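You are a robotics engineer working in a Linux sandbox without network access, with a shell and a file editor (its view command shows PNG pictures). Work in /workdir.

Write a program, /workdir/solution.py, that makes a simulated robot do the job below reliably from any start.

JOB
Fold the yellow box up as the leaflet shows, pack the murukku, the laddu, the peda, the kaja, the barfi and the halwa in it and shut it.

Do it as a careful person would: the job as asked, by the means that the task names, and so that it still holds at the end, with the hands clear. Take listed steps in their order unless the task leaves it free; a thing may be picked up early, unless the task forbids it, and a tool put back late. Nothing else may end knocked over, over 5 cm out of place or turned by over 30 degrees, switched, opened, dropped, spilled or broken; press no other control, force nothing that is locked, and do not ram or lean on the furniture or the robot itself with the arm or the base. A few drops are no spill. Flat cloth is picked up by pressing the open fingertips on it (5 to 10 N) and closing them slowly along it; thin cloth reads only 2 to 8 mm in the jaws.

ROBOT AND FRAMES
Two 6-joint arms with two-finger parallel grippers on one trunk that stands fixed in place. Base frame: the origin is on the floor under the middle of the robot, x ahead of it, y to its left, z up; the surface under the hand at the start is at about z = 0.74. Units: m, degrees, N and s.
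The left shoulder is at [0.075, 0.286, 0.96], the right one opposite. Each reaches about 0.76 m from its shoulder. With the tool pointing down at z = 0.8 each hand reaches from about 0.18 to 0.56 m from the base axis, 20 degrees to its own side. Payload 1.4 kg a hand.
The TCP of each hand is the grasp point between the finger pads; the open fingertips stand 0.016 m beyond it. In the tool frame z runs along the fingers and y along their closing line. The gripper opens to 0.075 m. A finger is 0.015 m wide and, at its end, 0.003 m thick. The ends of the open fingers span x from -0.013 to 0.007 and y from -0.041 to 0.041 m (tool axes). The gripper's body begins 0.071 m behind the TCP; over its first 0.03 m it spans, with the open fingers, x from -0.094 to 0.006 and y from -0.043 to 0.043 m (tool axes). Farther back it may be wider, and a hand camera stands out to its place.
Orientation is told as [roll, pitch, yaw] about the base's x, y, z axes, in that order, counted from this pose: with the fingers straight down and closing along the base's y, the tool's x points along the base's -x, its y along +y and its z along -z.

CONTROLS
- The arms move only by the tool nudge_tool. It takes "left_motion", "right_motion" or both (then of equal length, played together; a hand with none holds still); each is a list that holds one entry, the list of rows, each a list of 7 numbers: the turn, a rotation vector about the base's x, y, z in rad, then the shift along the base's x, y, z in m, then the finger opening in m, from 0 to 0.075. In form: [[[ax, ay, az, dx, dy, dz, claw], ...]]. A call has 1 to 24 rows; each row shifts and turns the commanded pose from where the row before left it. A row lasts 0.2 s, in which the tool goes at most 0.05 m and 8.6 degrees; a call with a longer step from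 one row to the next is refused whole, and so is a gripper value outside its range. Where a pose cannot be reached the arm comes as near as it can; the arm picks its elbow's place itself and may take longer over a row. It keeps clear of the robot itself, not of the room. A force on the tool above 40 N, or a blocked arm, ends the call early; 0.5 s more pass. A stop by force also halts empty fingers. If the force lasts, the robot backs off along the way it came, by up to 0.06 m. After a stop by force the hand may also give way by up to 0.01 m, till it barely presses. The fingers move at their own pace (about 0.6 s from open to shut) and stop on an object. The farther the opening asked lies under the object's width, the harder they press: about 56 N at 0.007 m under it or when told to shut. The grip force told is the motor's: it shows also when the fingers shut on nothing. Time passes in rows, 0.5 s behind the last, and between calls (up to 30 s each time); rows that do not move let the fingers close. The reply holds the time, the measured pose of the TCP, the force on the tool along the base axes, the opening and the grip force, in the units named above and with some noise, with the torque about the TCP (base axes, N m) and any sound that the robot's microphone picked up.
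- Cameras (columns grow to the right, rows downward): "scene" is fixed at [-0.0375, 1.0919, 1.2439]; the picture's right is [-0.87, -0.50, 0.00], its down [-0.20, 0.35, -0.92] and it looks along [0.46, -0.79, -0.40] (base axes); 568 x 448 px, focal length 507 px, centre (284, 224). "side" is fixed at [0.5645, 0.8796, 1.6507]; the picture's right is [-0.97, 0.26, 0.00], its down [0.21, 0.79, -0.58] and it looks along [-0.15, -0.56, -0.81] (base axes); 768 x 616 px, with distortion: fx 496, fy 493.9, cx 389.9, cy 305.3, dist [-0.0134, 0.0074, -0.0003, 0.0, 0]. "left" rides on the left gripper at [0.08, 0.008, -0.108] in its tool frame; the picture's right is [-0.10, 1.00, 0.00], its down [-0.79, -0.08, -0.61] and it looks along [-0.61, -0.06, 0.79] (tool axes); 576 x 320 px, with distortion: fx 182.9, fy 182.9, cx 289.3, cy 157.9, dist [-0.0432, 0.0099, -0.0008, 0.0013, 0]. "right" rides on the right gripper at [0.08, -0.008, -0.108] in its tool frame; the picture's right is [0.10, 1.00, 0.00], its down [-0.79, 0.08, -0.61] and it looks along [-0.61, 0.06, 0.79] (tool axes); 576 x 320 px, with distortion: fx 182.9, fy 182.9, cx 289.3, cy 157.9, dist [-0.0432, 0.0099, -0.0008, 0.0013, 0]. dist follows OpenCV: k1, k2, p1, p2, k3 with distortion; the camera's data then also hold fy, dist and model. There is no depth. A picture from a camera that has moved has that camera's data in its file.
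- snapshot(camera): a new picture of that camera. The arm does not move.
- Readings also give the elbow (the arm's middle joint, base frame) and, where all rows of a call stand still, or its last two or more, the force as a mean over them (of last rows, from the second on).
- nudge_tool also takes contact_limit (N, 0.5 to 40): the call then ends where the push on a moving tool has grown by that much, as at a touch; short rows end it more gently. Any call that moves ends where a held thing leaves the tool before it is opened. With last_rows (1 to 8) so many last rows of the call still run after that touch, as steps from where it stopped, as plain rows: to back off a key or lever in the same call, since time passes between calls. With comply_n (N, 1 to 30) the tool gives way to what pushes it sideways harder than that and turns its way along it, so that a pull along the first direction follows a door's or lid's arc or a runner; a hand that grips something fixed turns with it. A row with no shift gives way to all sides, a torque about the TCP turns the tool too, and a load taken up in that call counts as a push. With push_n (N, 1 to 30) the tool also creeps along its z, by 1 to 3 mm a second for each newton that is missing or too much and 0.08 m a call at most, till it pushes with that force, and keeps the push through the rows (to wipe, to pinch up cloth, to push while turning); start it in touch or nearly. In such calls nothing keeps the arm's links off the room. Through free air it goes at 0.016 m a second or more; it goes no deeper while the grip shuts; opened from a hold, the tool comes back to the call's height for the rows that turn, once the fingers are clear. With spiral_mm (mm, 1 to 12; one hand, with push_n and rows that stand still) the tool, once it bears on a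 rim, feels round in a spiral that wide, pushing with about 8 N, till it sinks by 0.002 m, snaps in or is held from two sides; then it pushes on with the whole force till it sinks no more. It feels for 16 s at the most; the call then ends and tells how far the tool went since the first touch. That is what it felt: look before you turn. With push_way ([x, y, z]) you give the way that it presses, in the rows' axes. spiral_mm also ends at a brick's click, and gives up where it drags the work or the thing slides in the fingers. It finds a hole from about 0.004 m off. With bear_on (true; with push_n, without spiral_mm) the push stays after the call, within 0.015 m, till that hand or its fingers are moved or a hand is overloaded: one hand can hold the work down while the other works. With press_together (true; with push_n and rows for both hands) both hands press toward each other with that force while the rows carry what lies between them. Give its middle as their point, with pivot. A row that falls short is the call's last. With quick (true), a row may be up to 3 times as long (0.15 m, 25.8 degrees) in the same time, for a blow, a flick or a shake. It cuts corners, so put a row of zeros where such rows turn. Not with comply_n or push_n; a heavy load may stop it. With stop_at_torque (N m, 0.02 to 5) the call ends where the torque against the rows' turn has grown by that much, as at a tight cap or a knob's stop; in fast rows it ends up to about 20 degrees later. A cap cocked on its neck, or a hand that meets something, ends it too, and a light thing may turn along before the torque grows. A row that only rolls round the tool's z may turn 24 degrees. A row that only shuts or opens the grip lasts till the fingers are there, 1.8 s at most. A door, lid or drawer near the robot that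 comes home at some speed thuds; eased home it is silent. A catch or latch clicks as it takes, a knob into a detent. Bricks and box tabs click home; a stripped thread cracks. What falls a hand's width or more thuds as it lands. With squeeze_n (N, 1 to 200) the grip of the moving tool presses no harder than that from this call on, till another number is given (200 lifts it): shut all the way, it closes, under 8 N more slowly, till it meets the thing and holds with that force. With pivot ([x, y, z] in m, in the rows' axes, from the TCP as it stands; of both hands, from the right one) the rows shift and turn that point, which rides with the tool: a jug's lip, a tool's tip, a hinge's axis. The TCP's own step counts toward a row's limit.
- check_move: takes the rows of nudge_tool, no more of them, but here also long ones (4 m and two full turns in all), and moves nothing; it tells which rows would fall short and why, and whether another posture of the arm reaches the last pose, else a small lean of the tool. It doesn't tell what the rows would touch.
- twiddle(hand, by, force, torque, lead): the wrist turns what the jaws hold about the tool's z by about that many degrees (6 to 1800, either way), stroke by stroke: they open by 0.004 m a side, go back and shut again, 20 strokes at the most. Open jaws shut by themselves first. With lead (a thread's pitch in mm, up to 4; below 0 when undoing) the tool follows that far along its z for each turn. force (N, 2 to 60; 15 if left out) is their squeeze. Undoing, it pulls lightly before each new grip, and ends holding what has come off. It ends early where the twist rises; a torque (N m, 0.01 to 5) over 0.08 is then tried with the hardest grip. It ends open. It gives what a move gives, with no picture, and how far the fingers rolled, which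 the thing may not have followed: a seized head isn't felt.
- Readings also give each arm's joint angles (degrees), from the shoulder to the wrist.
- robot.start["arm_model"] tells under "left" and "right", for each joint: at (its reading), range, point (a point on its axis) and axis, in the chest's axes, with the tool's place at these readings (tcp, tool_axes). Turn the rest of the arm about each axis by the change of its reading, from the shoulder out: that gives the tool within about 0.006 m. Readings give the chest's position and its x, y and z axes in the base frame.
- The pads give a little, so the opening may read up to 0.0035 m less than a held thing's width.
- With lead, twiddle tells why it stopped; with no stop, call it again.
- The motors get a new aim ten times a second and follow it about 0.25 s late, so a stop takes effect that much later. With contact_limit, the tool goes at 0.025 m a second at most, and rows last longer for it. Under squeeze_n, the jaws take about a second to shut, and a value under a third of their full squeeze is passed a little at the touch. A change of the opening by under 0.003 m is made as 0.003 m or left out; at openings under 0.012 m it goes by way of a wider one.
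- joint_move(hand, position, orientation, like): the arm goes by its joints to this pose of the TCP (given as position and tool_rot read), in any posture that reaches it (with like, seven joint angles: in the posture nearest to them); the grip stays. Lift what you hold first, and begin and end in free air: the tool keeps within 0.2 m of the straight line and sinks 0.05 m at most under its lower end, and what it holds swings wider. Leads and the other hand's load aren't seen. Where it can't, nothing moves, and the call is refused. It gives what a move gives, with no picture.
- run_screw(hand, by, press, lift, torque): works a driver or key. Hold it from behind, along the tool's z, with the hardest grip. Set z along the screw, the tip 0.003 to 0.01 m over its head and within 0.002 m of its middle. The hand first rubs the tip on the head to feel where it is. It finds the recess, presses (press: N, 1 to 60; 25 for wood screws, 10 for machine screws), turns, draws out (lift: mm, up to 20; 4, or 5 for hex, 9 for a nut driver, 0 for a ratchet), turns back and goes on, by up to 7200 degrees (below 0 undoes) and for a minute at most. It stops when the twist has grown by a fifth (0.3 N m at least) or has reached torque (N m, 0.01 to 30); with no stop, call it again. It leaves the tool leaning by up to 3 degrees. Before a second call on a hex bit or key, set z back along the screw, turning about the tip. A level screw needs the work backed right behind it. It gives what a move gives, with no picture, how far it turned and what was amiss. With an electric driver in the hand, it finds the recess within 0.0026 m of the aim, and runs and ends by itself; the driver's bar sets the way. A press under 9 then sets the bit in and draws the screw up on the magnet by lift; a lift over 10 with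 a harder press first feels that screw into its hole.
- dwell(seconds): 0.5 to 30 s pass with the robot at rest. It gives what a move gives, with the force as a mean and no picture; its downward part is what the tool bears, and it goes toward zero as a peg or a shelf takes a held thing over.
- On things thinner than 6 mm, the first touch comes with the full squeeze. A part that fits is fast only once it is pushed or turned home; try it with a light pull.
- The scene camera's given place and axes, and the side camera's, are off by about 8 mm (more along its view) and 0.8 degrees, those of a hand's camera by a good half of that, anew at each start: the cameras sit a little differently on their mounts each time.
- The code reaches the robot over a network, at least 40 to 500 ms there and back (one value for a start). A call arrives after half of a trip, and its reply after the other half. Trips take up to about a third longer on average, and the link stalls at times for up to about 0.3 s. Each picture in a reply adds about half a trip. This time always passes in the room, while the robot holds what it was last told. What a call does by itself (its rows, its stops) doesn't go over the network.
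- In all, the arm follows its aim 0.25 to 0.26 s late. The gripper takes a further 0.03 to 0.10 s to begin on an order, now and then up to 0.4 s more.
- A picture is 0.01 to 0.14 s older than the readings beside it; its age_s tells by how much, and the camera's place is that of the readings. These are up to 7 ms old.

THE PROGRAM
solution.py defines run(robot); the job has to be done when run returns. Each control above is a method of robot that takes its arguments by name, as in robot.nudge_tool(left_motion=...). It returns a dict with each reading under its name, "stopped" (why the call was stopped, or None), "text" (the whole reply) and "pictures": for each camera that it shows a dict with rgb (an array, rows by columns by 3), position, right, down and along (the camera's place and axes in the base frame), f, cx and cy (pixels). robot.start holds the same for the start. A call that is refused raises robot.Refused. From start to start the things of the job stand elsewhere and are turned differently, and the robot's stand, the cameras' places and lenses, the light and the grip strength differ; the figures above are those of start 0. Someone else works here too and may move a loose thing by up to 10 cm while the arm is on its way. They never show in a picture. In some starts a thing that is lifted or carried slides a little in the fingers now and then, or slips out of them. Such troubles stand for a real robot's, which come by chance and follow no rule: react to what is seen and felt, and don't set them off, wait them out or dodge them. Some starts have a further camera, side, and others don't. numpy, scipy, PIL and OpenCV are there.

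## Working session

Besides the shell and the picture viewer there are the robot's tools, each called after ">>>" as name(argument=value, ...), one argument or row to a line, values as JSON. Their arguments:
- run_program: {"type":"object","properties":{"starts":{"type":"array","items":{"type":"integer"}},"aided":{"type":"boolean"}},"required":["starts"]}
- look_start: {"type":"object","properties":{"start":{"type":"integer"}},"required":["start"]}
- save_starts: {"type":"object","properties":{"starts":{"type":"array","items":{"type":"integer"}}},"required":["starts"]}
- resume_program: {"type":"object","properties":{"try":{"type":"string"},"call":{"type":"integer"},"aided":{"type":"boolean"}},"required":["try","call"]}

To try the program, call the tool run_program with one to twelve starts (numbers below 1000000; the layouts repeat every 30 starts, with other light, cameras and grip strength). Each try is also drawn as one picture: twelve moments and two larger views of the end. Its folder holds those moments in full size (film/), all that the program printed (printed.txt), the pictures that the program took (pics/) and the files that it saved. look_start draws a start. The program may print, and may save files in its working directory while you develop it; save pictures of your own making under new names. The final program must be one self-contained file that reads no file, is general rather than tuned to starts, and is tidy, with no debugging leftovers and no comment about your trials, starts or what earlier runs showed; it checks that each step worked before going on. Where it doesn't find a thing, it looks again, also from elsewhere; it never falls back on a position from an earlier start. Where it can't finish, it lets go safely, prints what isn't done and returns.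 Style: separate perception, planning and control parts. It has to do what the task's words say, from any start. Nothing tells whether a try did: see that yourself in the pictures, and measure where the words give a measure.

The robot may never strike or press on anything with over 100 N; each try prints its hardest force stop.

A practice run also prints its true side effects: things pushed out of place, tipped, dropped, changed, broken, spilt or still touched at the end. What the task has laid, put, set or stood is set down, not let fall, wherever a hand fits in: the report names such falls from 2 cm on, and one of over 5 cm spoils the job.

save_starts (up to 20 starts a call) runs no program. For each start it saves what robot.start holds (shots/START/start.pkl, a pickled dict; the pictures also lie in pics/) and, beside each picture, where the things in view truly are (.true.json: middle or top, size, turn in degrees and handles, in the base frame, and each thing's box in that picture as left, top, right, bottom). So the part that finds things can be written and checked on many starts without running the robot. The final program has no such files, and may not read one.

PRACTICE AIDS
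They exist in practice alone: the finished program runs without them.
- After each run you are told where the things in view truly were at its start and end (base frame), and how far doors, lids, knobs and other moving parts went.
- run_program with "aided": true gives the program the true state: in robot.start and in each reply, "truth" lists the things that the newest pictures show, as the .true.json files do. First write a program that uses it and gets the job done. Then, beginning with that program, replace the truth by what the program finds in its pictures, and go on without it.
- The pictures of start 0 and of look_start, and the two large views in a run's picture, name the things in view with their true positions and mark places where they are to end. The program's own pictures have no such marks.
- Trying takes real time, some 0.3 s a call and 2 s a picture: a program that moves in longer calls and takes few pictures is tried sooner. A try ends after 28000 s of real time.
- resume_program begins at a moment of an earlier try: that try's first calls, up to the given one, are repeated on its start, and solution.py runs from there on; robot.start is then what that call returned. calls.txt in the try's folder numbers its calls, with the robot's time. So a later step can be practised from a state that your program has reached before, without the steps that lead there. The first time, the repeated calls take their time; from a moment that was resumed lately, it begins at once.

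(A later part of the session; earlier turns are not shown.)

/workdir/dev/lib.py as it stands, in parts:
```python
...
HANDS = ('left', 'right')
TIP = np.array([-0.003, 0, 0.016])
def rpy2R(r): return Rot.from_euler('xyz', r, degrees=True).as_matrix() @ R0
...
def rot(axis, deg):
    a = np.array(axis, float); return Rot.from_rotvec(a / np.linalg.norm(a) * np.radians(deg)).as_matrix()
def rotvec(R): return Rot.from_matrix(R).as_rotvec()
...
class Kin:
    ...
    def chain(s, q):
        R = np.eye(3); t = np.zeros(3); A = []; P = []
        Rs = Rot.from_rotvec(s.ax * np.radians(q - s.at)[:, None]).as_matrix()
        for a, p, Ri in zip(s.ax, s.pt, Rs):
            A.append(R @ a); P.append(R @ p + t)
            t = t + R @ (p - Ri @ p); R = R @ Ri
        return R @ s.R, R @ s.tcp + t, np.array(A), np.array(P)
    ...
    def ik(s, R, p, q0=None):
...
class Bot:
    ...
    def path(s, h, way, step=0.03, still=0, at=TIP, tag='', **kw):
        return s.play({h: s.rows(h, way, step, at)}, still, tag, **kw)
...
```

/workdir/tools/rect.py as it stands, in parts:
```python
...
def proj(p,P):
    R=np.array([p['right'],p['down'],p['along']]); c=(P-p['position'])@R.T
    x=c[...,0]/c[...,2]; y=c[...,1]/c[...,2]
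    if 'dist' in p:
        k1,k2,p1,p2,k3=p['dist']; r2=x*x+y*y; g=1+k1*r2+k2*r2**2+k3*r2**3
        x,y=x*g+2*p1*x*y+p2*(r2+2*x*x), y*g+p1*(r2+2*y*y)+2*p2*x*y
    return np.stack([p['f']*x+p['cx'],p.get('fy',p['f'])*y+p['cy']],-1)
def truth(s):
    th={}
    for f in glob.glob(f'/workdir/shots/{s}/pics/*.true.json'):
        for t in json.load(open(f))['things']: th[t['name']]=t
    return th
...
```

```bash
cd /workdir; cat $(ls -d runs/* | tail -1)/log.txt | grep -v snap | sed -E 's/([0-9]\.[0-9])[0-9]{3}/\1/g'
```

```text
t2 l tip [334.6 285.937 877.4] err [-1.9 1.8 -3.7] rot [2.3 0.7 1.4] F [-1.0, -0.6, -0.9] g 75.0 box [0.322, 0.145, 0.741] -96.0 t0  
t6 r tip [314.7 104.144 768.7] err [-2.9 -1.  8.8] rot [ 0.  1. -0.6] F [0.5, 0.1, 0.8] g 0.0 box [0.322, 0.145, 0.741] -96.0 t0  
t8 press r tip [319.5 111.396 757.755 ] err [ 1.7 5.9 12.6] rot [ 1.4 0.1 -0.5] F [0.2, 0.5, -0.1] g 0.0 box [0.322, 0.145, 0.741] -96.0 t0  
t9 press r tip [320.0 112.0 754.8  ] err [ 2.1 6.5 14.6] rot [ 1.7 -0. -0.5] F [0.2, -0.2, 1.6] g 0.0 box [0.322, 0.145, 0.741] -96.0 t0  
t10 press r tip [319.6 111.6 748.785 ] err [ 1.7 6.1 13.6] rot [ 1.6 0. -0.4] F [-0.5, 0.7, 0.1] g 0.0 box [0.322, 0.145, 0.741] -96.0 t0  
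t12 press r tip [320.0 111.8 746.185 ] err [ 2.1 6.3 16. ] rot [ 1.6 0. -0.4] F [-0.3, -0.1, 4.6] g 0.0 box [0.322, 0.145, 0.741] -96.0 t0  
t13 press r tip [319.7 112.1 745.785 ] err [ 1.8 6.6 20.6] rot [ 1.6 0. -0.4] F [-0.2, -1.9, 6.3] g 0.0 box [0.322, 0.145, 0.741] -96.0 t0  
t15 press r tip [319.6 111.8 745.185 ] err [ 1.7 6.3 25. ] rot [ 1.6 0. -0.4] F [-1.5, -2.1, 9.3] g 0.0 box [0.322, 0.145, 0.741] -96.0 t0  
t16 l tip [335.2 285.569 788.4] err [-1.  1.8 7.1] rot [ 0.9 1. -0. ] F [0.1, 0.1, 0.5] g 75.0 box [0.322, 0.145, 0.741] -96.0 t0  
t18 down l tip [339.2 286.532 771.7] err [2.7 2.7 5.4] rot [ 1.2 -0.2 0. ] F [0.3, -0.3, 1.0] g 75.0 box [0.322, 0.145, 0.741] -96.0 t0  
t19 down l tip [339.7 286.632 767.3] err [3.2 2.8 6. ] rot [ 1.2 -0.2 0. ] F [0.6, 0.5, 2.0] g 75.0 box [0.322, 0.145, 0.741] -96.0 t0  
t20 down l tip [340.0 286.632 761.9] err [3.5 2.8 5.6] rot [ 1.2 -0.2 0. ] F [-0.2, 0.0, 0.8] g 75.0 box [0.322, 0.145, 0.741] -96.0 t0  
t22 down l tip [340.4 286.6 761.2] err [3.9 2.8 9.9] rot [ 1.2 -0.3 0. ] F [0.6, 1.2, 5.1] g 74.8 box [0.322, 0.145, 0.741] -96.0 t0  
t23 down l tip [341.0 286.9 760.4] err [ 4.4 3.1 14.1] rot [ 1.3 -0.4 0. ] F [-0.2, 2.4, 7.4] g 74.8 box [0.322, 0.145, 0.741] -96.0 t0  
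t25 down l tip [340.6 286.6 761.5] err [4. 2.8 5.2] rot [ 1.2 -0.3 0.1] F [0.2, 0.6, 3.9] g 74.8 box [0.322, 0.145, 0.741] -96.0 t0  
t28 in l tip [341.3 284.2 761.0] err [ 6.1 15.2 4.8] rot [ 1.9 -0.6 0.5] F [0.8, 5.3, 7.1] g 75.0 box [0.322, 0.145, 0.741] -96.0 t0  
t29 in l tip [341.4 282.7 760.3] err [ 7. 20.3 4.3] rot [ 3.2 -0.7 0.5] F [2.4, 7.6, 8.2] g 75.0 box [0.322, 0.145, 0.741] -96.0 t0  
t31 in l tip [341.8 281.42  759.5] err [ 7.9 24.7 3.7] rot [ 4.4 -0.8 0.5] F [1.5, 8.5, 8.5] g 75.0 box [0.322, 0.145, 0.741] -96.0 t0  
t32 in l tip [342.3 277.5 759.0] err [ 9. 26.7 3.3] rot [ 5.2 -1.1 0.3] F [1.0, 8.2, 8.9] g 75.0 box [0.322, 0.145, 0.741] -96.0 t0  
t35 up l tip [337.0 258.7 761.868 ] err [ 4.  8.6 -3.3] rot [ 2.2 -0.9 -0.8] F [1.9, 2.2, -0.1] g 75.0 box [0.322, 0.145, 0.741] -96.0 t0  
t37 up l tip [337.0 258.9 762.568 ] err [ 4.  8.8 -10.6] rot [ 2.2 -0.9 -0.8] F [1.1, 3.0, -2.6] g 75.0 box [0.322, 0.145, 0.741] -96.0 t0  
t39 up l tip [334.261 252.6 771.9] err [ 1.5 4.7 -9.4] rot [ 1. -0. -0.4] F [1.2, 1.5, -1.6] g 75.0 box [0.322, 0.145, 0.741] -96.0 t0  
t42 up l tip [334.061 249.6 780.5] err [ 1.7 5.7 -8.8] rot [ 1. -0. -0.4] F [1.0, 1.6, -0.9] g 75.0 box [0.322, 0.145, 0.741] -96.0 t0  
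t44 up l tip [331.5 239.4 784.831 ] err [ 0.4 5.5 -6.5] rot [ 0.9 0.6 -0.4] F [1.4, 0.6, 0.3] g 75.0 box [0.322, 0.145, 0.741] -96.0 t0  
t46 up l tip [327.9 229.4 785.4] err [-2.  5.4 -5.8] rot [ 0.9 1.3 -0.4] F [1.3, 1.5, -0.3] g 75.0 box [0.322, 0.145, 0.741] -96.0 t0  
t49 push l tip [328.535 232.6 785.4] err [-2.5 -1.3 -5.9] rot [ 0.9 1.1 -0.2] F [0.6, 0.0, -0.9] g 75.0 box [0.322, 0.145, 0.741] -96.0 t0  
t50 push l tip [326.5 241.897 785.9] err [-5.6 -2. -5.4] rot [ 0.6 1. -0.1] F [-1.2, -0.9, -0.4] g 75.0 box [0.322, 0.145, 0.741] -96.0 t0  
t52 push l tip [335.8 270.5 793.5] err [ 0.2 -3.  2.1] rot [ 0.1 -0.6 0.1] F [-1.8, -0.8, -0.4] g 75.0 box [0.322, 0.145, 0.741] -96.0 t0  
t54 push l tip [327.7 219.6 786.1] err [-1.1 5.6 -5.2] rot [ 0.9 1.1 -0.5] F [2.6, 0.8, 0.0] g 75.0 box [0.322, 0.145, 0.741] -96.0 t0  
t57 push l tip [335.2 270.255 794.3] err [-0.4 -3.3 2.8] rot [-0.1 -0.5 0.2] F [-1.1, -1.3, 1.1] g 75.0 box [0.322, 0.145, 0.741] -96.0 t0  
t59 push l tip [325.3 204.3 785.9] err [-1.9 5.2 -5.3] rot [ 1.  1.2 -0.4] F [0.5, 1.6, -0.3] g 75.0 box [0.322, 0.145, 0.741] -96.0 t0  
t62 push l tip [334.9 269.3 794.3] err [-0.7 -4.2 2.8] rot [-0.2 -0.6 0.1] F [-1.6, -1.1, 0.2] g 75.0 box [0.322, 0.145, 0.741] -96.0 t0  
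t65 push l tip [323.8 192.1 785.5] err [-1.9 7.8 -5.7] rot [ 1.2 1.1 -0.8] F [1.9, 4.2, -1.6] g 74.7 box [0.322, 0.145, 0.741] -96.0 t0  
t68 push l tip [335.1 269.305 793.8] err [-0.6 -4.2 2.3] rot [-0.3 -0.7 0.2] F [-1.4, -1.7, 0.7] g 75.0 box [0.322, 0.145, 0.741] -96.0 t0  
t70 push l tip [335.0 269.4 793.8] err [-0.6 -4.1 2.3] rot [-0.3 -0.7 0.1] F [-2.5, -1.3, 0.7] g 75.0 box [0.322, 0.146, 0.741] -96.0 t0  
```

```bash
cd /workdir; cat > tools/mont.py <<'E'
#!/usr/bin/env python3
"""mont.py [run|last] glob-or-indices... [-c cols] [-w width] [-crop x0,y0,x1,y1] [-s a:b:c]: montage of a run's pictures -> view/a.png"""
import sys,glob,cv2,numpy as np,os,argparse
ap=argparse.ArgumentParser(); ap.add_argument('run'); ap.add_argument('pat',nargs='+'); ap.add_argument('-c',type=int,default=3); ap.add_argument('-w',type=int,default=480); ap.add_argument('-crop'); ap.add_argument('-s',default=':'); ap.add_argument('-o',default='a')
a=ap.parse_args()
run=sorted(glob.glob('/workdir/runs/*'))[-1] if a.run=='last' else sorted(glob.glob('/workdir/runs/'+a.run+('' if 'start' in a.run else '*')))[0]
fs=[f for p in a.pat for f in sorted(glob.glob(f'{run}/{p}' if '/' in p else f'{run}/pics/*{p}*.png'))]
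fs=eval(f'fs[{a.s}]') if ':' in a.s else [fs[int(i)] for i in a.s.split(',')]
ims=[]
for f in fs:
    im=cv2.imread(f)
    if a.crop: x0,y0,x1,y1=map(int,a.crop.split(',')); im=im[y0:y1,x0:x1]
    im=cv2.resize(im,(a.w,int(a.w*im.shape[0]/im.shape[1])),interpolation=cv2.INTER_CUBIC if a.w>im.shape[1] else cv2.INTER_AREA)
    im=(255*(im/255.)**0.7).astype(np.uint8); cv2.putText(im,os.path.basename(f)[:-4],(3,14),0,0.5,(0,0,255),1); ims.append(im)
rows=[]
for i in range(0,len(ims),a.c):
    r=ims[i:i+a.c]; H=max(m.shape[0] for m in r); r=[np.pad(m,((0,H-m.shape[0]),(0,0),(0,0))) for m in r]; r+= [r[0]*0]*(a.c-len(r)); rows.append(np.hstack(r))
cv2.imwrite(f'/workdir/view/{a.o}.png',np.vstack(rows)); print(run,len(fs))
E
chmod +x tools/mont.py; tools/mont.py last left -s 1,3,4,6 -c 4 -w 400 -crop 240,60,440,200
```

```text
/workdir/runs/005_start0 4
```

View /workdir/view/a.png

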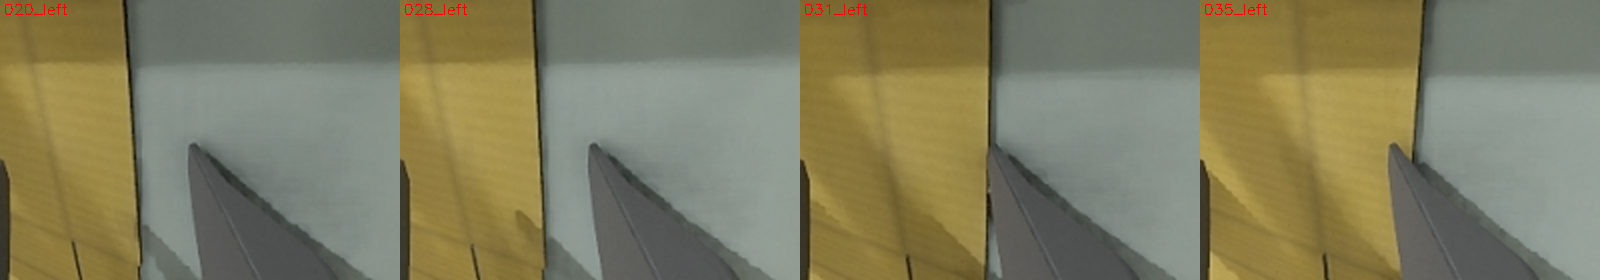

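```bash
cd /workdir; cat > /tmp/fr.py <<'E'
import sys; sys.path.insert(0,'/workdir/dev')
from lib import *
for run in ['004_start0','004_start9']:
    st,D=pickle.load(open(f'/workdir/runs/{run}/cal.pkl','rb'))
    for h in HANDS:
        k=Kin(st['arm_model'][h],np.array(st['chest position'])); E=[];S=[];FE=[];prev=None;TQ=[];JD=[]
        for hh,r,pic,p,R in D:
            if hh!=h: continue
            qr=np.array(r[h+'_joint angles'])[J]; Rm=rpy2R(r[h+'_tool_rot']); pm=np.array(r[h+'_position'])
            Rf,pf,A,P=k.chain(qr); FE.append(np.r_[(pf-pm)*1000,np.degrees(rotvec(Rf@Rm.T))])
            qm,_=k.ik(Rm,pm,qr); qc,_=k.ik(R,p,qr)
            if prev is not None:
                rv=rotvec(R@prev[1].T); Ri=Rot.from_rotvec(rv*0.9).as_matrix()@prev[1]; qi,_=k.ik(Ri,prev[0]+(p-prev[0])*0.9,qr)
                E.append(qm-qc); S.append(qc-qi); TQ.append(np.cross(A,pf-P)@r[h+'_force']+A@r[h+'_moment'])
            prev=(p,R)
        E=np.array(E);S=np.array(S);TQ=np.array(TQ)
        print(run,h,'fk err',np.abs(FE).max(0).round(2))
        for j in range(6):
            a=S[:,j]>0.3;b=S[:,j]<-0.3
            print('  j',j,'fwd %.2f+-%.2f back %.2f+-%.2f'%(np.median(E[a,j]),E[a,j].std(),np.median(E[b,j]),E[b,j].std()),'kp',np.polyfit(np.radians(E[:,j]),TQ[:,j],1).round(2))
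E
python3 /tmp/fr.py
```

```text
004_start0 left fk err [0.46 0.52 0.66 0.1  0.13 0.09]
  j 0 fwd -0.46+-0.37 back 0.30+-0.46 kp [ 8.03 -0.02]
  j 1 fwd -1.04+-0.51 back 1.17+-0.53 kp [-5.9  -0.03]
  j 2 fwd -0.62+-1.21 back 1.18+-0.70 kp [18.39  0.  ]
  j 3 fwd -1.01+-0.74 back 0.68+-1.74 kp [-4.52  0.02]
  j 4 fwd -1.01+-0.74 back 0.92+-0.43 kp [-1.05 -0.  ]
  j 5 fwd -0.75+-0.45 back 0.55+-0.42 kp [1.46 0.02]
004_start0 right fk err [0.68 0.61 0.78 0.12 0.12 0.1 ]
  j 0 fwd 0.00+-0.10 back 0.13+-0.54 kp [-6.01  0.04]
  j 1 fwd 0.00+-0.80 back 0.00+-0.98 kp [-12.8    0.12]
  j 2 fwd 0.00+-1.96 back 0.00+-1.11 kp [13.16  0.06]
  j 3 fwd 0.00+-0.93 back 0.18+-1.97 kp [-11.52   0.05]
  j 4 fwd 0.00+-0.87 back 0.00+-1.09 kp [0.92 0.  ]
  j 5 fwd -0.11+-0.80 back 0.00+-0.34 kp [-0.94 -0.02]
004_start9 left fk err [0.48 0.57 0.55 0.15 0.1  0.15]
  j 0 fwd -0.19+-0.16 back 0.37+-0.16 kp [11.66 -0.07]
  j 1 fwd -1.34+-0.39 back 1.39+-0.36 kp [-7.4   0.08]
  j 2 fwd -0.77+-0.25 back 1.22+-0.51 kp [36.46 -0.09]
  j 3 fwd -0.76+-0.64 back 0.65+-0.59 kp [-19.28  -0.07]
  j 4 fwd -0.72+-0.17 back 1.04+-0.28 kp [0.54 0.01]
  j 5 fwd -0.72+-0.22 back 0.64+-0.18 kp [1.69 0.  ]
004_start9 right fk err [0.64 0.74 0.82 0.16 0.12 0.1 ]
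  j 0 fwd 0.00+-0.07 back 0.00+-0.51 kp [-3.82  0.07]
  j 1 fwd 0.00+-0.87 back 0.00+-0.69 kp [-5.28  0.07]
  j 2 fwd 0.00+-1.57 back 0.00+-2.31 kp [ 3.7  -0.04]
  j 3 fwd 0.00+-2.17 back 0.00+-1.79 kp [ 0.1  -0.05]
  j 4 fwd 0.00+-1.00 back 0.00+-1.04 kp [ 2.13 -0.02]
  j 5 fwd 0.00+-0.71 back 0.00+-0.80 kp [-0.51 -0.02]
```

```bash
cd /workdir
cat > /tmp/gm.py <<'E'
import sys; sys.path.insert(0,'/workdir/dev'); sys.path.insert(0,'/workdir/tools')
from lib import *; import cv2; from rect import proj
out=[]
for run in ['004_start9']:
    st,D=pickle.load(open(f'/workdir/runs/{run}/cal.pkl','rb'))
    for h in HANDS:
        row=[]
        for g in (0,1):
            d=[x for x in D if x[0]==h and (x[1][h+'_grip_width']>0.03)==g]
            A=np.array([x[2]['rgb'] for x in d]).astype(float); m=np.clip(A.mean(0)*2,0,255).astype(np.uint8)
            r,p=d[0][1],d[0][2]; R=rpy2R(r[h+'_tool_rot']); t=np.array(r[h+'_position'])
            print(h,R.T@(p['position']-t),R.T@p['right'],R.T@p['down'],R.T@p['along'],p['f'],p['cx'],p['cy'])
            m=cv2.resize(m[110:320,150:450],None,fx=3,fy=3,interpolation=cv2.INTER_CUBIC)
            for s in (-1,1):
                for P in ([0.001,s*0.0375*g,0.016],[0.006,s*0.0375*g,-0.055],[0.006,s*(0.0375*g+0.025),-0.055]):
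                    q=(proj(p,t+R@P)-[150,110])*3; cv2.circle(m,(int(q[0]),int(q[1])),2,(255,0,0),-1)
            row.append(m)
        out.append(np.hstack(row))
cv2.imwrite('/workdir/view/a.png',np.vstack(out)[:,:,::-1])
E
python3 /tmp/gm.py
```

```text
left [ 0.0786  0.0084 -0.1071] [-0.097   0.9953  0.    ] [-0.7864 -0.0767 -0.6129] [-0.6101 -0.0596  0.7901] 182.9 289.3 157.9
left [ 0.0793  0.0086 -0.1066] [-0.0963  0.9954 -0.0008] [-0.7863 -0.0766 -0.613 ] [-0.6103 -0.0583  0.7901] 182.9 289.3 157.9
right [ 0.0788 -0.0083 -0.1077] [ 0.0992  0.9951 -0.0001] [-0.787   0.0785 -0.6118] [-0.6088  0.0608  0.7909] 182.9 289.3 157.9
right [ 0.079  -0.0076 -0.1078] [0.0976 0.9952 0.0002] [-0.7866  0.0773 -0.6126] [-0.6097  0.0596  0.7904] 182.9 289.3 157.9
```

View /workdir/view/a.png

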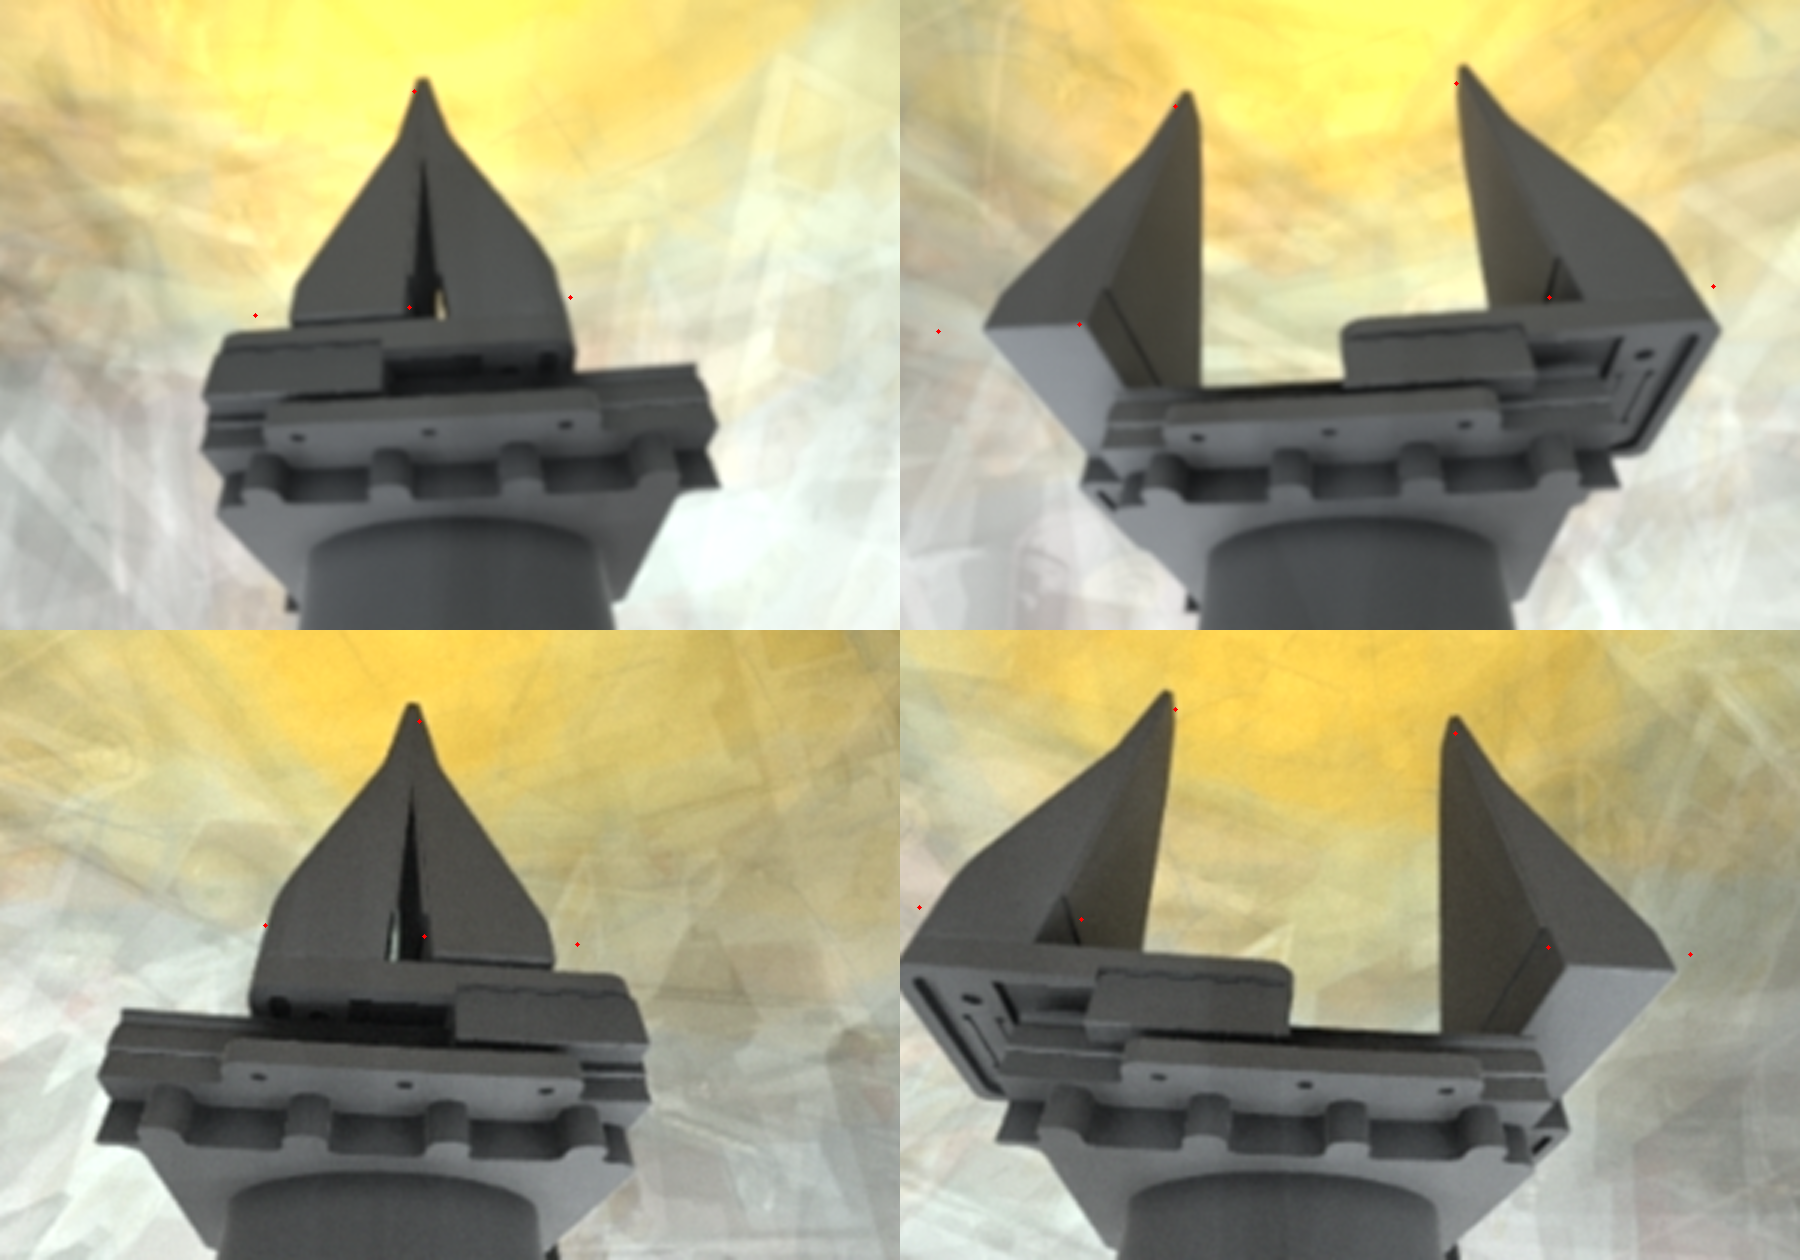

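```bash
cd /workdir; cat > dev/pnp.py <<'E'
import sys; sys.path.insert(0,'/workdir/dev'); sys.path.insert(0,'/workdir/tools')
from lib import *; import cv2; from rect import proj,truth
from scipy.ndimage import map_coordinates
half=[(-194.7,0),(-194.7,36),(-197.5,37),(-197.5,71),(-194.7,72),(-194.7,92.5),(-144.3,92.5),(-142,100),(-142,136),(-124,146.5),(-83,146.5),(-83,148),(83,148),(83,146.5),(123,146.5),(140.3,136),(140.3,100),(145,94),(152,108),(170,125),(194,135),(279,135),(295,93),(302,92),(302,88),(345,76),(345,0)]
poly=np.array(half+[(u,-v) for u,v in half[-2:0:-1]])/1000
pts=[];nrm=[]
for a,b in zip(poly,np.roll(poly,-1,0)):
    L=np.linalg.norm(b-a)
    if L<0.015: continue
    t=(b-a)/L
    for s in np.arange(0.003,L-0.002,0.003): pts.append(a+t*s); nrm.append([-t[1],t[0]])
pts=np.c_[pts,np.full(len(pts),0.003)]; nrm=np.c_[nrm,np.zeros(len(pts))]
def yel(rgb):
    f=cv2.GaussianBlur(rgb.astype(np.float32),(0,0),0.7); return (f[...,1]-f[...,2])/(f[...,1]+f[...,2]+8)
def gmask(p,R,t,g):
    m=np.zeros(p['rgb'].shape[:2],np.uint8)
    parts=[[(x,y,z) for x in(0.006,-0.05) for y in(-.046,.046) for z in(-0.057,-0.12)]]
    for s in(-1,1): parts.append([(0.004,s*g/2,0.018),(-0.01,s*g/2,0.018),(0.006,s*(g/2+0.022),-0.06),(0.006,s*g/2,-0.06),(-0.09,s*g/2,-0.055),(-0.09,s*(g/2+0.02),-0.06)])
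    for P in parts: cv2.fillConvexPoly(m,cv2.convexHull(proj(p,t+np.array(P)@R.T).astype(np.int32)),1)
    return cv2.dilate(m,np.ones((19,19),np.uint8))
def moved(p,x):
    Rd=Rot.from_rotvec(x[3:]).as_matrix(); q=dict(p); q['position']=p['position']+x[:3]
    for k in('right','down','along'): q[k]=Rd@p[k]
    return q
def pnp(p,m,W,N):
    Yl=yel(p['rgb']); x=np.zeros(6); H,Wd=Yl.shape
    lin=p['rgb'].astype(np.float32); D=lin[...,0]-lin[...,2]
    for rad in (30,25,20,14,10,6,4,3,3,3):
        q=moved(p,x); c=(W-q['position'])@q['along']; d=np.linalg.norm(W-q['position'],axis=1)
        a=proj(q,W); T=np.c_[N[:,1],-N[:,0],N[:,2]]; t=proj(q,W+T*1e-3)-a; t/=np.linalg.norm(t,axis=1)[:,None]; n=np.c_[-t[:,1],t[:,0]]
        n*=np.sign(((proj(q,W+N*1e-3)-a)*n).sum(1))[:,None]
        s=np.arange(-rad,rad+.1,0.5); L=a[:,None]+n[:,None]*s[None,:,None]-0.5
        pr=map_coordinates(Yl,[L[...,1],L[...,0]],order=1); bad=map_coordinates(m,[L[...,1],L[...,0]],order=0,cval=1)>0
        gr=pr[:,:-4]-pr[:,4:]; gr[bad[:,:-4]|bad[:,4:]]=0
        k=gr.argmax(1); gm=gr.max(1); ok=(gm>0.12)&(c/d>0.45)&(k>0)&(k<gr.shape[1]-1)
        if rad<5:
            pr=map_coordinates(D,[L[...,1],L[...,0]],order=1); gr=pr[:,:-4]-pr[:,4:]; k=gr.argmax(1); gm=gr.max(1); ok&=~bad.any(1)&(k>0)&(k<gr.shape[1]-1)
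        i=np.where(ok)[0]; g0,g1,g2=gr[i,k[i]-1],gm[i],gr[i,k[i]+1]; off=s[k[i]+2]+0.25*(g0-g2)/(g0-2*g1+g2-1e-9)
        Jm=np.stack([((proj(moved(p,x+e*1e-4),W[i])-a[i])*n[i]).sum(1)/1e-4 for e in np.eye(6)],1)
        pri=np.diag(1/np.array([.02]*3+[.1]*3)**2); dx=np.zeros(6); sg=max(0.5,rad/6)
        for it in range(8):
            w=1/(1+((off-Jm@dx)/sg/(3 if it<2 else 1))**2)/sg**2/4; A=Jm.T@(Jm*w[:,None])+pri; dx=np.linalg.solve(A,Jm.T@(w*off)-pri@x)
        x=x+dx
    return x,len(i),np.median(np.abs(off-Jm@dx)),np.linalg.inv(A)
def boxpose(s):
    T=truth(s); c=np.array(T['yellow box']['centre']); M={'wall top':(-141.2,0),'inner wall':(-169.5,0),'right side':(0,-122.2),'right front ear':(-112.5,-122),'front wall':(-112.2,0),'left front ear':(-112.5,122),'right back ear':(111.6,-122.1),'left side':(0,122.2)}
    A=np.array([(0,0)]+[v for n,v in M.items() if 'yellow box '+n in T])/1000; Bp=np.array([c[:2]]+[T['yellow box '+n]['centre'][:2] for n in M if 'yellow box '+n in T])
    za=A@[1,1j]; zb=Bp@[1,1j]; a=np.angle(np.vdot(za-za.mean(),zb-zb.mean())); o=zb.mean()-za.mean()*np.exp(1j*a)
    return rot(Z,np.degrees(a)),np.array([o.real,o.imag,0.74])
if __name__=='__main__':
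  for run in sys.argv[1:]:
    st,D=pickle.load(open(f'/workdir/runs/{run}/cal.pkl','rb')); Rb,c=boxpose(int(run.split('start')[1])%30); out=[]
    u,v=np.meshgrid(np.arange(-0.21,0.36,0.0003),np.arange(0.16,-0.16,-0.0003)); G=np.stack([u,v,u*0+0.003],-1)@Rb.T+c; acc=0; ws=1e-9
    for h,r,p,_,_ in D:
        R=rpy2R(r[h+'_tool_rot']); t=np.array(r[h+'_position']); m=gmask(p,R,t,r[h+'_grip_width'])
        x,n,res,C=pnp(p,m,pts@Rb.T+c,nrm@Rb.T); out.append((h,r,{k:v for k,v in p.items() if k!='rgb'},x,n,res,C))
        if res<0.3 and n>120:
            q=moved(p,x); mp=(proj(q,G)-0.5).astype(np.float32); d=G-q['position']; dist=np.linalg.norm(d,axis=-1)
            w=(cv2.remap(1-m,mp[...,0],mp[...,1],0)*((d@q['along'])/dist>0.5)*(d[...,2]/dist)**4/dist**4)[...,None]
            acc=acc+w*cv2.remap(p['rgb'],mp[...,0],mp[...,1],cv2.INTER_CUBIC); ws=ws+w
    for o in out[::4]: print(o[0],(o[3][:3]*1000).round(1),np.degrees(o[3][3:]).round(1),o[4],round(o[5],2),(np.sqrt(np.diag(o[6]))[:3]*1000).round(1))
    pickle.dump(out,open(f'/workdir/runs/{run}/pnp.pkl','wb'))
    im=np.clip(acc/ws*1.5,0,255).astype(np.uint8).copy()
    for a in poly: cv2.circle(im,(int((a[0]+0.21)/0.0003),int((0.16-a[1])/0.0003)),2,(255,0,0),-1)
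    cv2.imwrite('/workdir/view/a.png',im[:560,:,::-1])
E
time python3 dev/pnp.py 004_start0 004_start9
```

```text
left [8.5 7.9 3.4] [-0.9  1.  -1.2] 194 0.1 [1.6 0.9 1.5]
left [13.   3.6  5.4] [ 0.6  1.6 -1.2] 247 0.17 [0.5 0.5 0.3]
left [2.7 3.  4.8] [ 1.   1.2 -1.2] 240 0.08 [0.6 0.6 0.5]
left [ 2.3 -1.4  5.3] [ 0.4  1.6 -1.4] 215 0.1 [1.7 1.1 0.7]
left [11.8  4.4  7.7] [ 0.8  1.2 -0.8] 241 0.16 [1.2 1.8 0.3]
left [9.  2.7 5.2] [ 0.8  1.7 -1.4] 309 0.11 [0.9 0.6 0.5]
left [6.5 6.1 5.6] [ 2.2  0.5 -0.8] 251 0.11 [1.5 1.1 1.2]
left [11.5  2.   3.1] [ 1.9  1.5 -1.7] 194 0.19 [1.4 1.7 0.9]
right [-5.2 -3.5 -3.7] [ 0.  -1.8  2. ] 175 0.15 [1.5 1.1 1.8]
right [-1.3 -6.1 -6. ] [-0.8 -0.9  2.4] 284 0.14 [0.9 1.  0.8]
right [ 3.5 -1.4  0.7] [-0.7 -1.6  1.7] 243 0.15 [2.5 2.  0.8]
right [-13.5   1.9  -7.2] [-0.7 -1.8  2.4] 233 0.13 [0.8 1.5 1.1]
right [12.1 -0.4 -0.9] [-0.2 -0.4  2.4] 226 0.19 [2.3 1.8 1.5]
right [ 4.6 -2.8 -2.5] [-0.5 -1.7  2.2] 446 0.14 [0.9 0.3 0.5]
right [ 3.4 -6.1  0.1] [-1.   0.1  2.3] 259 0.13 [0.8 0.9 0.7]
left [-11.7   1.2   7.4] [ 0.2 -3.5  0.8] 230 0.15 [1.1 0.6 0.8]
left [-7.9  4.1 11.8] [-0.9 -3.   1. ] 268 0.16 [0.6 0.6 0.4]
left [ -1.4 -11.6   6.4] [-0.9 -3.4  1.2] 243 0.1 [0.9 0.7 0.6]
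left [-11.1 -11.6  10.9] [ 1.  -2.6  0.7] 179 0.1 [1.2 2.8 0.5]
left [-20.3  -7.2   2.3] [-1.6 -2.7  0.9] 291 0.12 [0.7 1.1 1.1]
left [-10.8  -8.3   9.2] [-1.1 -2.8  1. ] 269 0.14 [0.5 1.3 0.5]
left [-16.5   6.5   7.4] [-0.8 -2.7  0.6] 172 0.13 [3.  4.9 3.5]
left [-19.2   3.7  10.2] [-0.  -2.7  1.5] 286 0.12 [0.7 0.6 0.7]
right [-9.5  1.5 -1.4] [-0.7 -2.3  0.6] 237 0.16 [0.7 1.2 0.4]
right [-2.4 -2.2  5.4] [ 0.3 -1.6  1.1] 222 0.18 [1.1 0.3 0.6]
right [-1.6  4.1  2.2] [-0.3 -2.3  1. ] 225 0.14 [0.9 2.2 0.6]
right [-5.1  1.   1. ] [ 0.5 -1.   0.8] 230 0.23 [0.6 1.2 0.6]
right [-3.8 -3.6  3.3] [ 0.3 -2.6  0.4] 402 0.13 [1.  0.2 0.5]
right [-9.3 -2.8 -0.7] [-0.4 -2.5  0.4] 150 0.21 [0.8 2.2 0.5]
right [-6.1 -0.8  3.3] [ 0.  -0.9  0.8] 195 0.16 [1.2 1.7 0.4]/workdir/dev/pnp.py:58: RuntimeWarning: overflow encountered in cast
  q=moved(p,x); mp=(proj(q,G)-0.5).astype(np.float32); d=G-q['position']; dist=np.linalg.norm(d,axis=-1)

real	0m58.726s
user	0m55.963s
sys	0m4.256s
```

View /workdir/view/a.png

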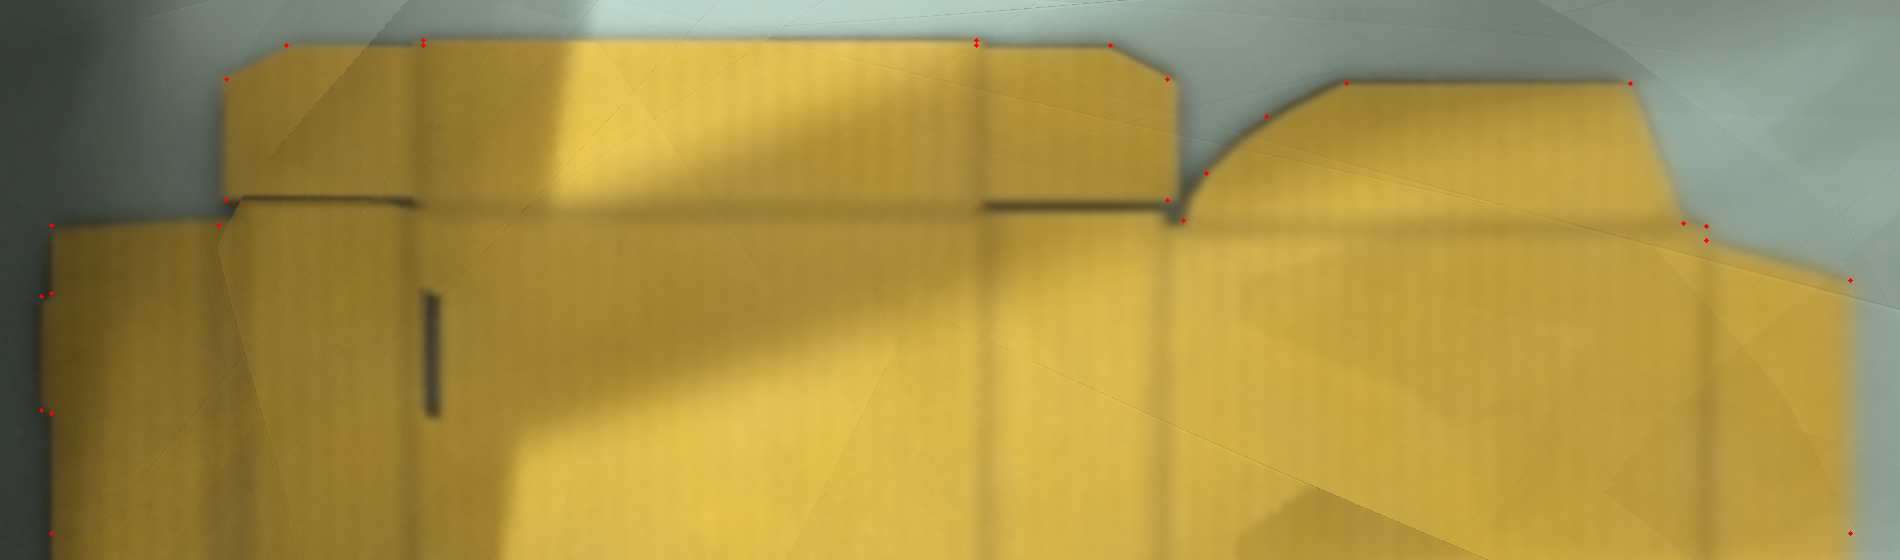

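```bash
cd /workdir; sed -i 's/(123,146.5),(140.3,136),(140.3,100)/(124,146.5),(142,136),(142,100)/; s/(-144.3,92.5)/(-144.3,94)/' dev/pnp.py
sed -i 's/return x,len(i),np.median(np.abs(off-Jm@dx)),np.linalg.inv(A)/pnp.obs=(i,a[i]+n[i]*off[:,None],n[i]); return x,len(i),np.median(np.abs(off-Jm@dx)),np.linalg.inv(A)/; s/x,n,res,C))$/x,n,res,C,pnp.obs))/; s/if res<0.3 and n>120:/if 0:/; /im=np.clip/d; /cv2.circle/d; /imwrite/d; /out\[::4\]/d' dev/pnp.py
python3 dev/pnp.py 004_start0 004_start9
cat > dev/ba.py <<'E'
from pnp import *
# refine polygon: marginalise each picture's pose
seg=[];fr=[]
for k,(a,b) in enumerate(zip(poly,np.roll(poly,-1,0))):
    L=np.linalg.norm(b-a)
    if L<0.015: continue
    for s in np.arange(0.003,L-0.002,0.003):
        if k<len(half)-1: seg.append(k); fr.append(s/L)
        else: seg.append(len(poly)-1-k); fr.append(1-s/L)
seg=np.array(seg);fr=np.array(fr); K=2*len(half); A=np.eye(K)/0.001**2; g=np.zeros(K)
for run in ['004_start0','004_start9']:
    Rb,c=boxpose(int(run.split('start')[1])); W=pts@Rb.T+c; N=nrm@Rb.T
    for h,r,p,x,n_,res,C,(i,px,n) in pickle.load(open(f'/workdir/runs/{run}/pnp.pkl','rb')):
        if res>0.3 or n_<120: continue
        f=lambda x,W: ((proj(moved(p,x),W)-px)*n).sum(1)
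        e=-f(x,W[i]); Jp=np.stack([(f(x+d*1e-4,W[i])+e)/1e-4 for d in np.eye(6)],1); dn=(f(x,W[i]+N[i]*1e-4)+e)/1e-4
        Jg=np.zeros((len(i),K)); Jg[np.arange(len(i)),2*seg[i]]=dn*(1-fr[i]); Jg[np.arange(len(i)),2*seg[i]+1]=dn*fr[i]
        w=np.sqrt(1/(1+(e/0.5)**2))[:,None]; Jp*=w;Jg*=w;e=e*w[:,0]; Jg-=Jp@np.linalg.lstsq(Jp,Jg,rcond=None)[0]
        A+=Jg.T@Jg; g+=Jg.T@e
d=np.linalg.solve(A,g)*1000
for k in sorted(set(seg)): print(half[k],half[k+1],d[2*k:2*k+2].round(2))
E
cd dev; python3 ba.py
cat > kfit.py <<'E'
from pnp import *
def skew(v): return np.array([[0,-v[2],v[1]],[v[2],0,-v[0]],[-v[1],v[0],0]])
for run in sys.argv[1:]:
    st,D=pickle.load(open(f'/workdir/runs/{run}/cal.pkl','rb')); O=pickle.load(open(f'/workdir/runs/{run}/pnp.pkl','rb'))
    for h in HANDS:
      k=Kin(st['arm_model'][h],np.array(st['chest position']))
      for model in ['m','mo','mog','mob','mogb','mogbB']:
        M=[];Yv=[];Ws=[];TT=[];prev=None
        for (hh,r,p,x,n_,res,C,_),d in zip(O,D):
            if hh!=h: continue
            q=np.array(r[h+'_joint angles'])[J]; R,t,A,P=k.chain(q); sg=np.zeros(6)
            if prev is not None:
                rv=rotvec(R@prev[0].T); qi,_=k.ik(Rot.from_rotvec(rv*0.85).as_matrix()@prev[0],prev[1]+(t-prev[1])*0.85,q); sg=np.tanh((q-qi)/0.5)
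            prev=(R,t)
            if res>0.3 or n_<120: continue
            Jc=np.vstack([np.cross(A,p['position']-P).T,A.T]); cols=[np.kron(np.eye(2),R)]
            coms=[(1,(P[1]+P[2])/2,1.3),(2,(P[2]+P[3])/2,0.9),(3,P[4],0.45),(4,P[5],0.35),(5,t+R@[-0.044,0,-0.085],0.55)]
            tau=np.array([sum(A[j]@np.cross(cm-P[j],[0,0,-9.8*ms]) for l,cm,ms in coms if l>=j) for j in range(6)])
            if 'o' in model: cols.append(Jc[:,:5])
            if 'g' in model: cols.append((Jc*tau)[:,1:5])
            if 'b' in model: cols.append(Jc*sg)
            if 'B' in model: cols.append(np.block([[np.eye(3),-skew(p['position']-P[0])[:,:2]],[np.zeros((3,3)),np.eye(3)[:,:2]]]))
            M.append(np.hstack(cols)); Yv.append(x); Ws.append(np.linalg.cholesky(np.linalg.inv(C+np.diag([.0005]*3+[.002]*3)**2)).T); TT.append(np.c_[np.eye(3),-skew(t+R@TIP-p['position'])])
        w=np.ones(len(M))
        for it in range(6):
            th=np.linalg.lstsq(np.vstack([a*W@m for a,W,m in zip(w,Ws,M)]),np.concatenate([a*W@y for a,W,y in zip(w,Ws,Yv)]),rcond=None)[0]
            chi=np.array([np.linalg.norm(W@(y-m@th)) for W,y,m in zip(Ws,Yv,M)]); w=1/np.sqrt(1+(chi/np.median(chi)/2)**2)
        E=np.array([y-m@th for y,m in zip(Yv,M)]); Et=np.array([T@e for T,e in zip(TT,E)])
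        print(run,h,model,len(M),'chi %.1f'%np.median(chi),'tip',(np.median(abs(Et),0)*1480).round(1),'rot',np.degrees(np.median(abs(E[:,3:]),0)*1.48).round(2))
        if model in('mogb',): print('    ',(th[:3]*1000).round(1),np.degrees(th[3:6]).round(2),np.degrees(th[6:11]).round(2),np.degrees(th[11:15]).round(2),np.degrees(th[15:]).round(2))
E
python3 kfit.py 004_start0 004_start9
```

```text
(-194.7, 0) (-194.7, 36) [-0.46 -0.5 ]
(-197.5, 37) (-197.5, 71) [-0.36 -0.33]
(-194.7, 72) (-194.7, 92.5) [-0.41 -0.47]
(-194.7, 92.5) (-144.3, 94) [-1.    0.15]
(-142, 100) (-142, 136) [1.32 1.26]
(-142, 136) (-124, 146.5) [ 0.81 -0.37]
(-124, 146.5) (-83, 146.5) [-0.16 -0.22]
(-83, 148) (83, 148) [0.21 0.09]
(83, 146.5) (124, 146.5) [-0.26 -0.35]
(124, 146.5) (142, 136) [-0.79  0.31]
(142, 136) (142, 100) [0.62 0.51]
(145, 94) (152, 108) [0.32 0.63]
(152, 108) (170, 125) [ 1.01 -0.6 ]
(170, 125) (194, 135) [-0.7  0.9]
(194, 135) (279, 135) [0.4  0.32]
(279, 135) (295, 93) [0.11 0.42]
(302, 88) (345, 76) [-0.31 -0.3 ]
(345, 76) (345, 0) [0.13 0.11]
004_start0 left m 30 chi 11.2 tip [4.2 2.9 2.1] rot [0.92 0.96 0.37]
004_start0 left mo 30 chi 6.2 tip [2.8 2.6 1.5] rot [0.29 0.44 0.33]
004_start0 left mog 30 chi 5.1 tip [1.8 2.4 1. ] rot [0.48 0.17 0.33]
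004_start0 left mob 30 chi 5.3 tip [2.4 1.8 0.8] rot [0.31 0.27 0.12]
004_start0 left mogb 30 chi 3.6 tip [1.4 2.2 0.8] rot [0.43 0.19 0.12]
     [ 2.   5.9 -2.7] [0.35 0.05 1.87] [-0.56  2.19 -2.68  2.59  0.37] [-0.1   0.01  0.76 -1.26] [-0.26 -0.03  0.06  0.01 -0.07 -0.11]
004_start0 left mogbB 30 chi 1.8 tip [0.6 0.7 0.6] rot [0.15 0.15 0.12]
004_start0 right m 30 chi 5.1 tip [2.7 2.  1.3] rot [0.43 0.49 0.28]
004_start0 right mo 30 chi 3.5 tip [2.1 1.2 1.4] rot [0.26 0.21 0.23]
004_start0 right mog 30 chi 3.1 tip [1.8 1.  1.3] rot [0.27 0.19 0.2 ]
004_start0 right mob 30 chi 2.4 tip [1.2 0.8 1.1] rot [0.25 0.18 0.18]
004_start0 right mogb 30 chi 2.3 tip [1.2 0.5 1.2] rot [0.3  0.14 0.16]
     [ 5.5 -6.6  1.3] [-0.3   0.02 -2.38] [ 0.24 -0.28  0.18 -0.92  0.54] [ 0.03 -0.02  0.59  0.35] [-0.2  -0.04  0.06  0.01 -0.13 -0.08]
004_start0 right mogbB 30 chi 1.7 tip [1.1 0.7 0.8] rot [0.15 0.11 0.14]
004_start9 left m 30 chi 15.9 tip [3.5 2.8 2.7] rot [1.88 2.64 0.66]
004_start9 left mo 30 chi 5.1 tip [1.8 1.6 2.4] rot [0.42 0.25 0.29]
004_start9 left mog 30 chi 4.5 tip [1.6 2.  1.4] rot [0.57 0.26 0.23]
004_start9 left mob 30 chi 5.0 tip [1.6 1.7 2.7] rot [0.3  0.25 0.21]
004_start9 left mogb 30 chi 4.0 tip [1.7 2.2 1.3] rot [0.5  0.22 0.18]
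     [  5.9  -6.2 -14.2] [-0.19 -0.16 -1.47] [ 0.47 -3.89  4.02 -4.31  0.39] [ 0.21 -0.1   0.3   1.06] [-0.11 -0.12 -0.09 -0.05 -0.09 -0.06]
004_start9 left mogbB 30 chi 1.7 tip [0.8 0.9 0.3] rot [0.15 0.17 0.12]
004_start9 right m 30 chi 8.3 tip [2.5 2.4 1.6] rot [0.73 1.41 0.38]
004_start9 right mo 30 chi 4.6 tip [1.8 1.4 2.1] rot [0.26 0.3  0.21]
004_start9 right mog 30 chi 4.1 tip [1.6 1.5 1.6] rot [0.32 0.26 0.23]
004_start9 right mob 30 chi 4.2 tip [1.5 1.1 2.1] rot [0.33 0.3  0.23]
004_start9 right mogb 30 chi 3.7 tip [1.4 1.5 1.3] rot [0.3  0.23 0.22]
     [ 2.8  0.4 -5.5] [ 0.06 -0.64 -0.79] [ 0.45 -1.62  1.84 -1.85  0.82] [ 0.12 -0.17  0.51  0.35] [-0.14 -0.1  -0.03 -0.01 -0.07 -0.06]
004_start9 right mogbB 30 chi 2.0 tip [0.6 0.9 0.5] rot [0.23 0.09 0.18]
```

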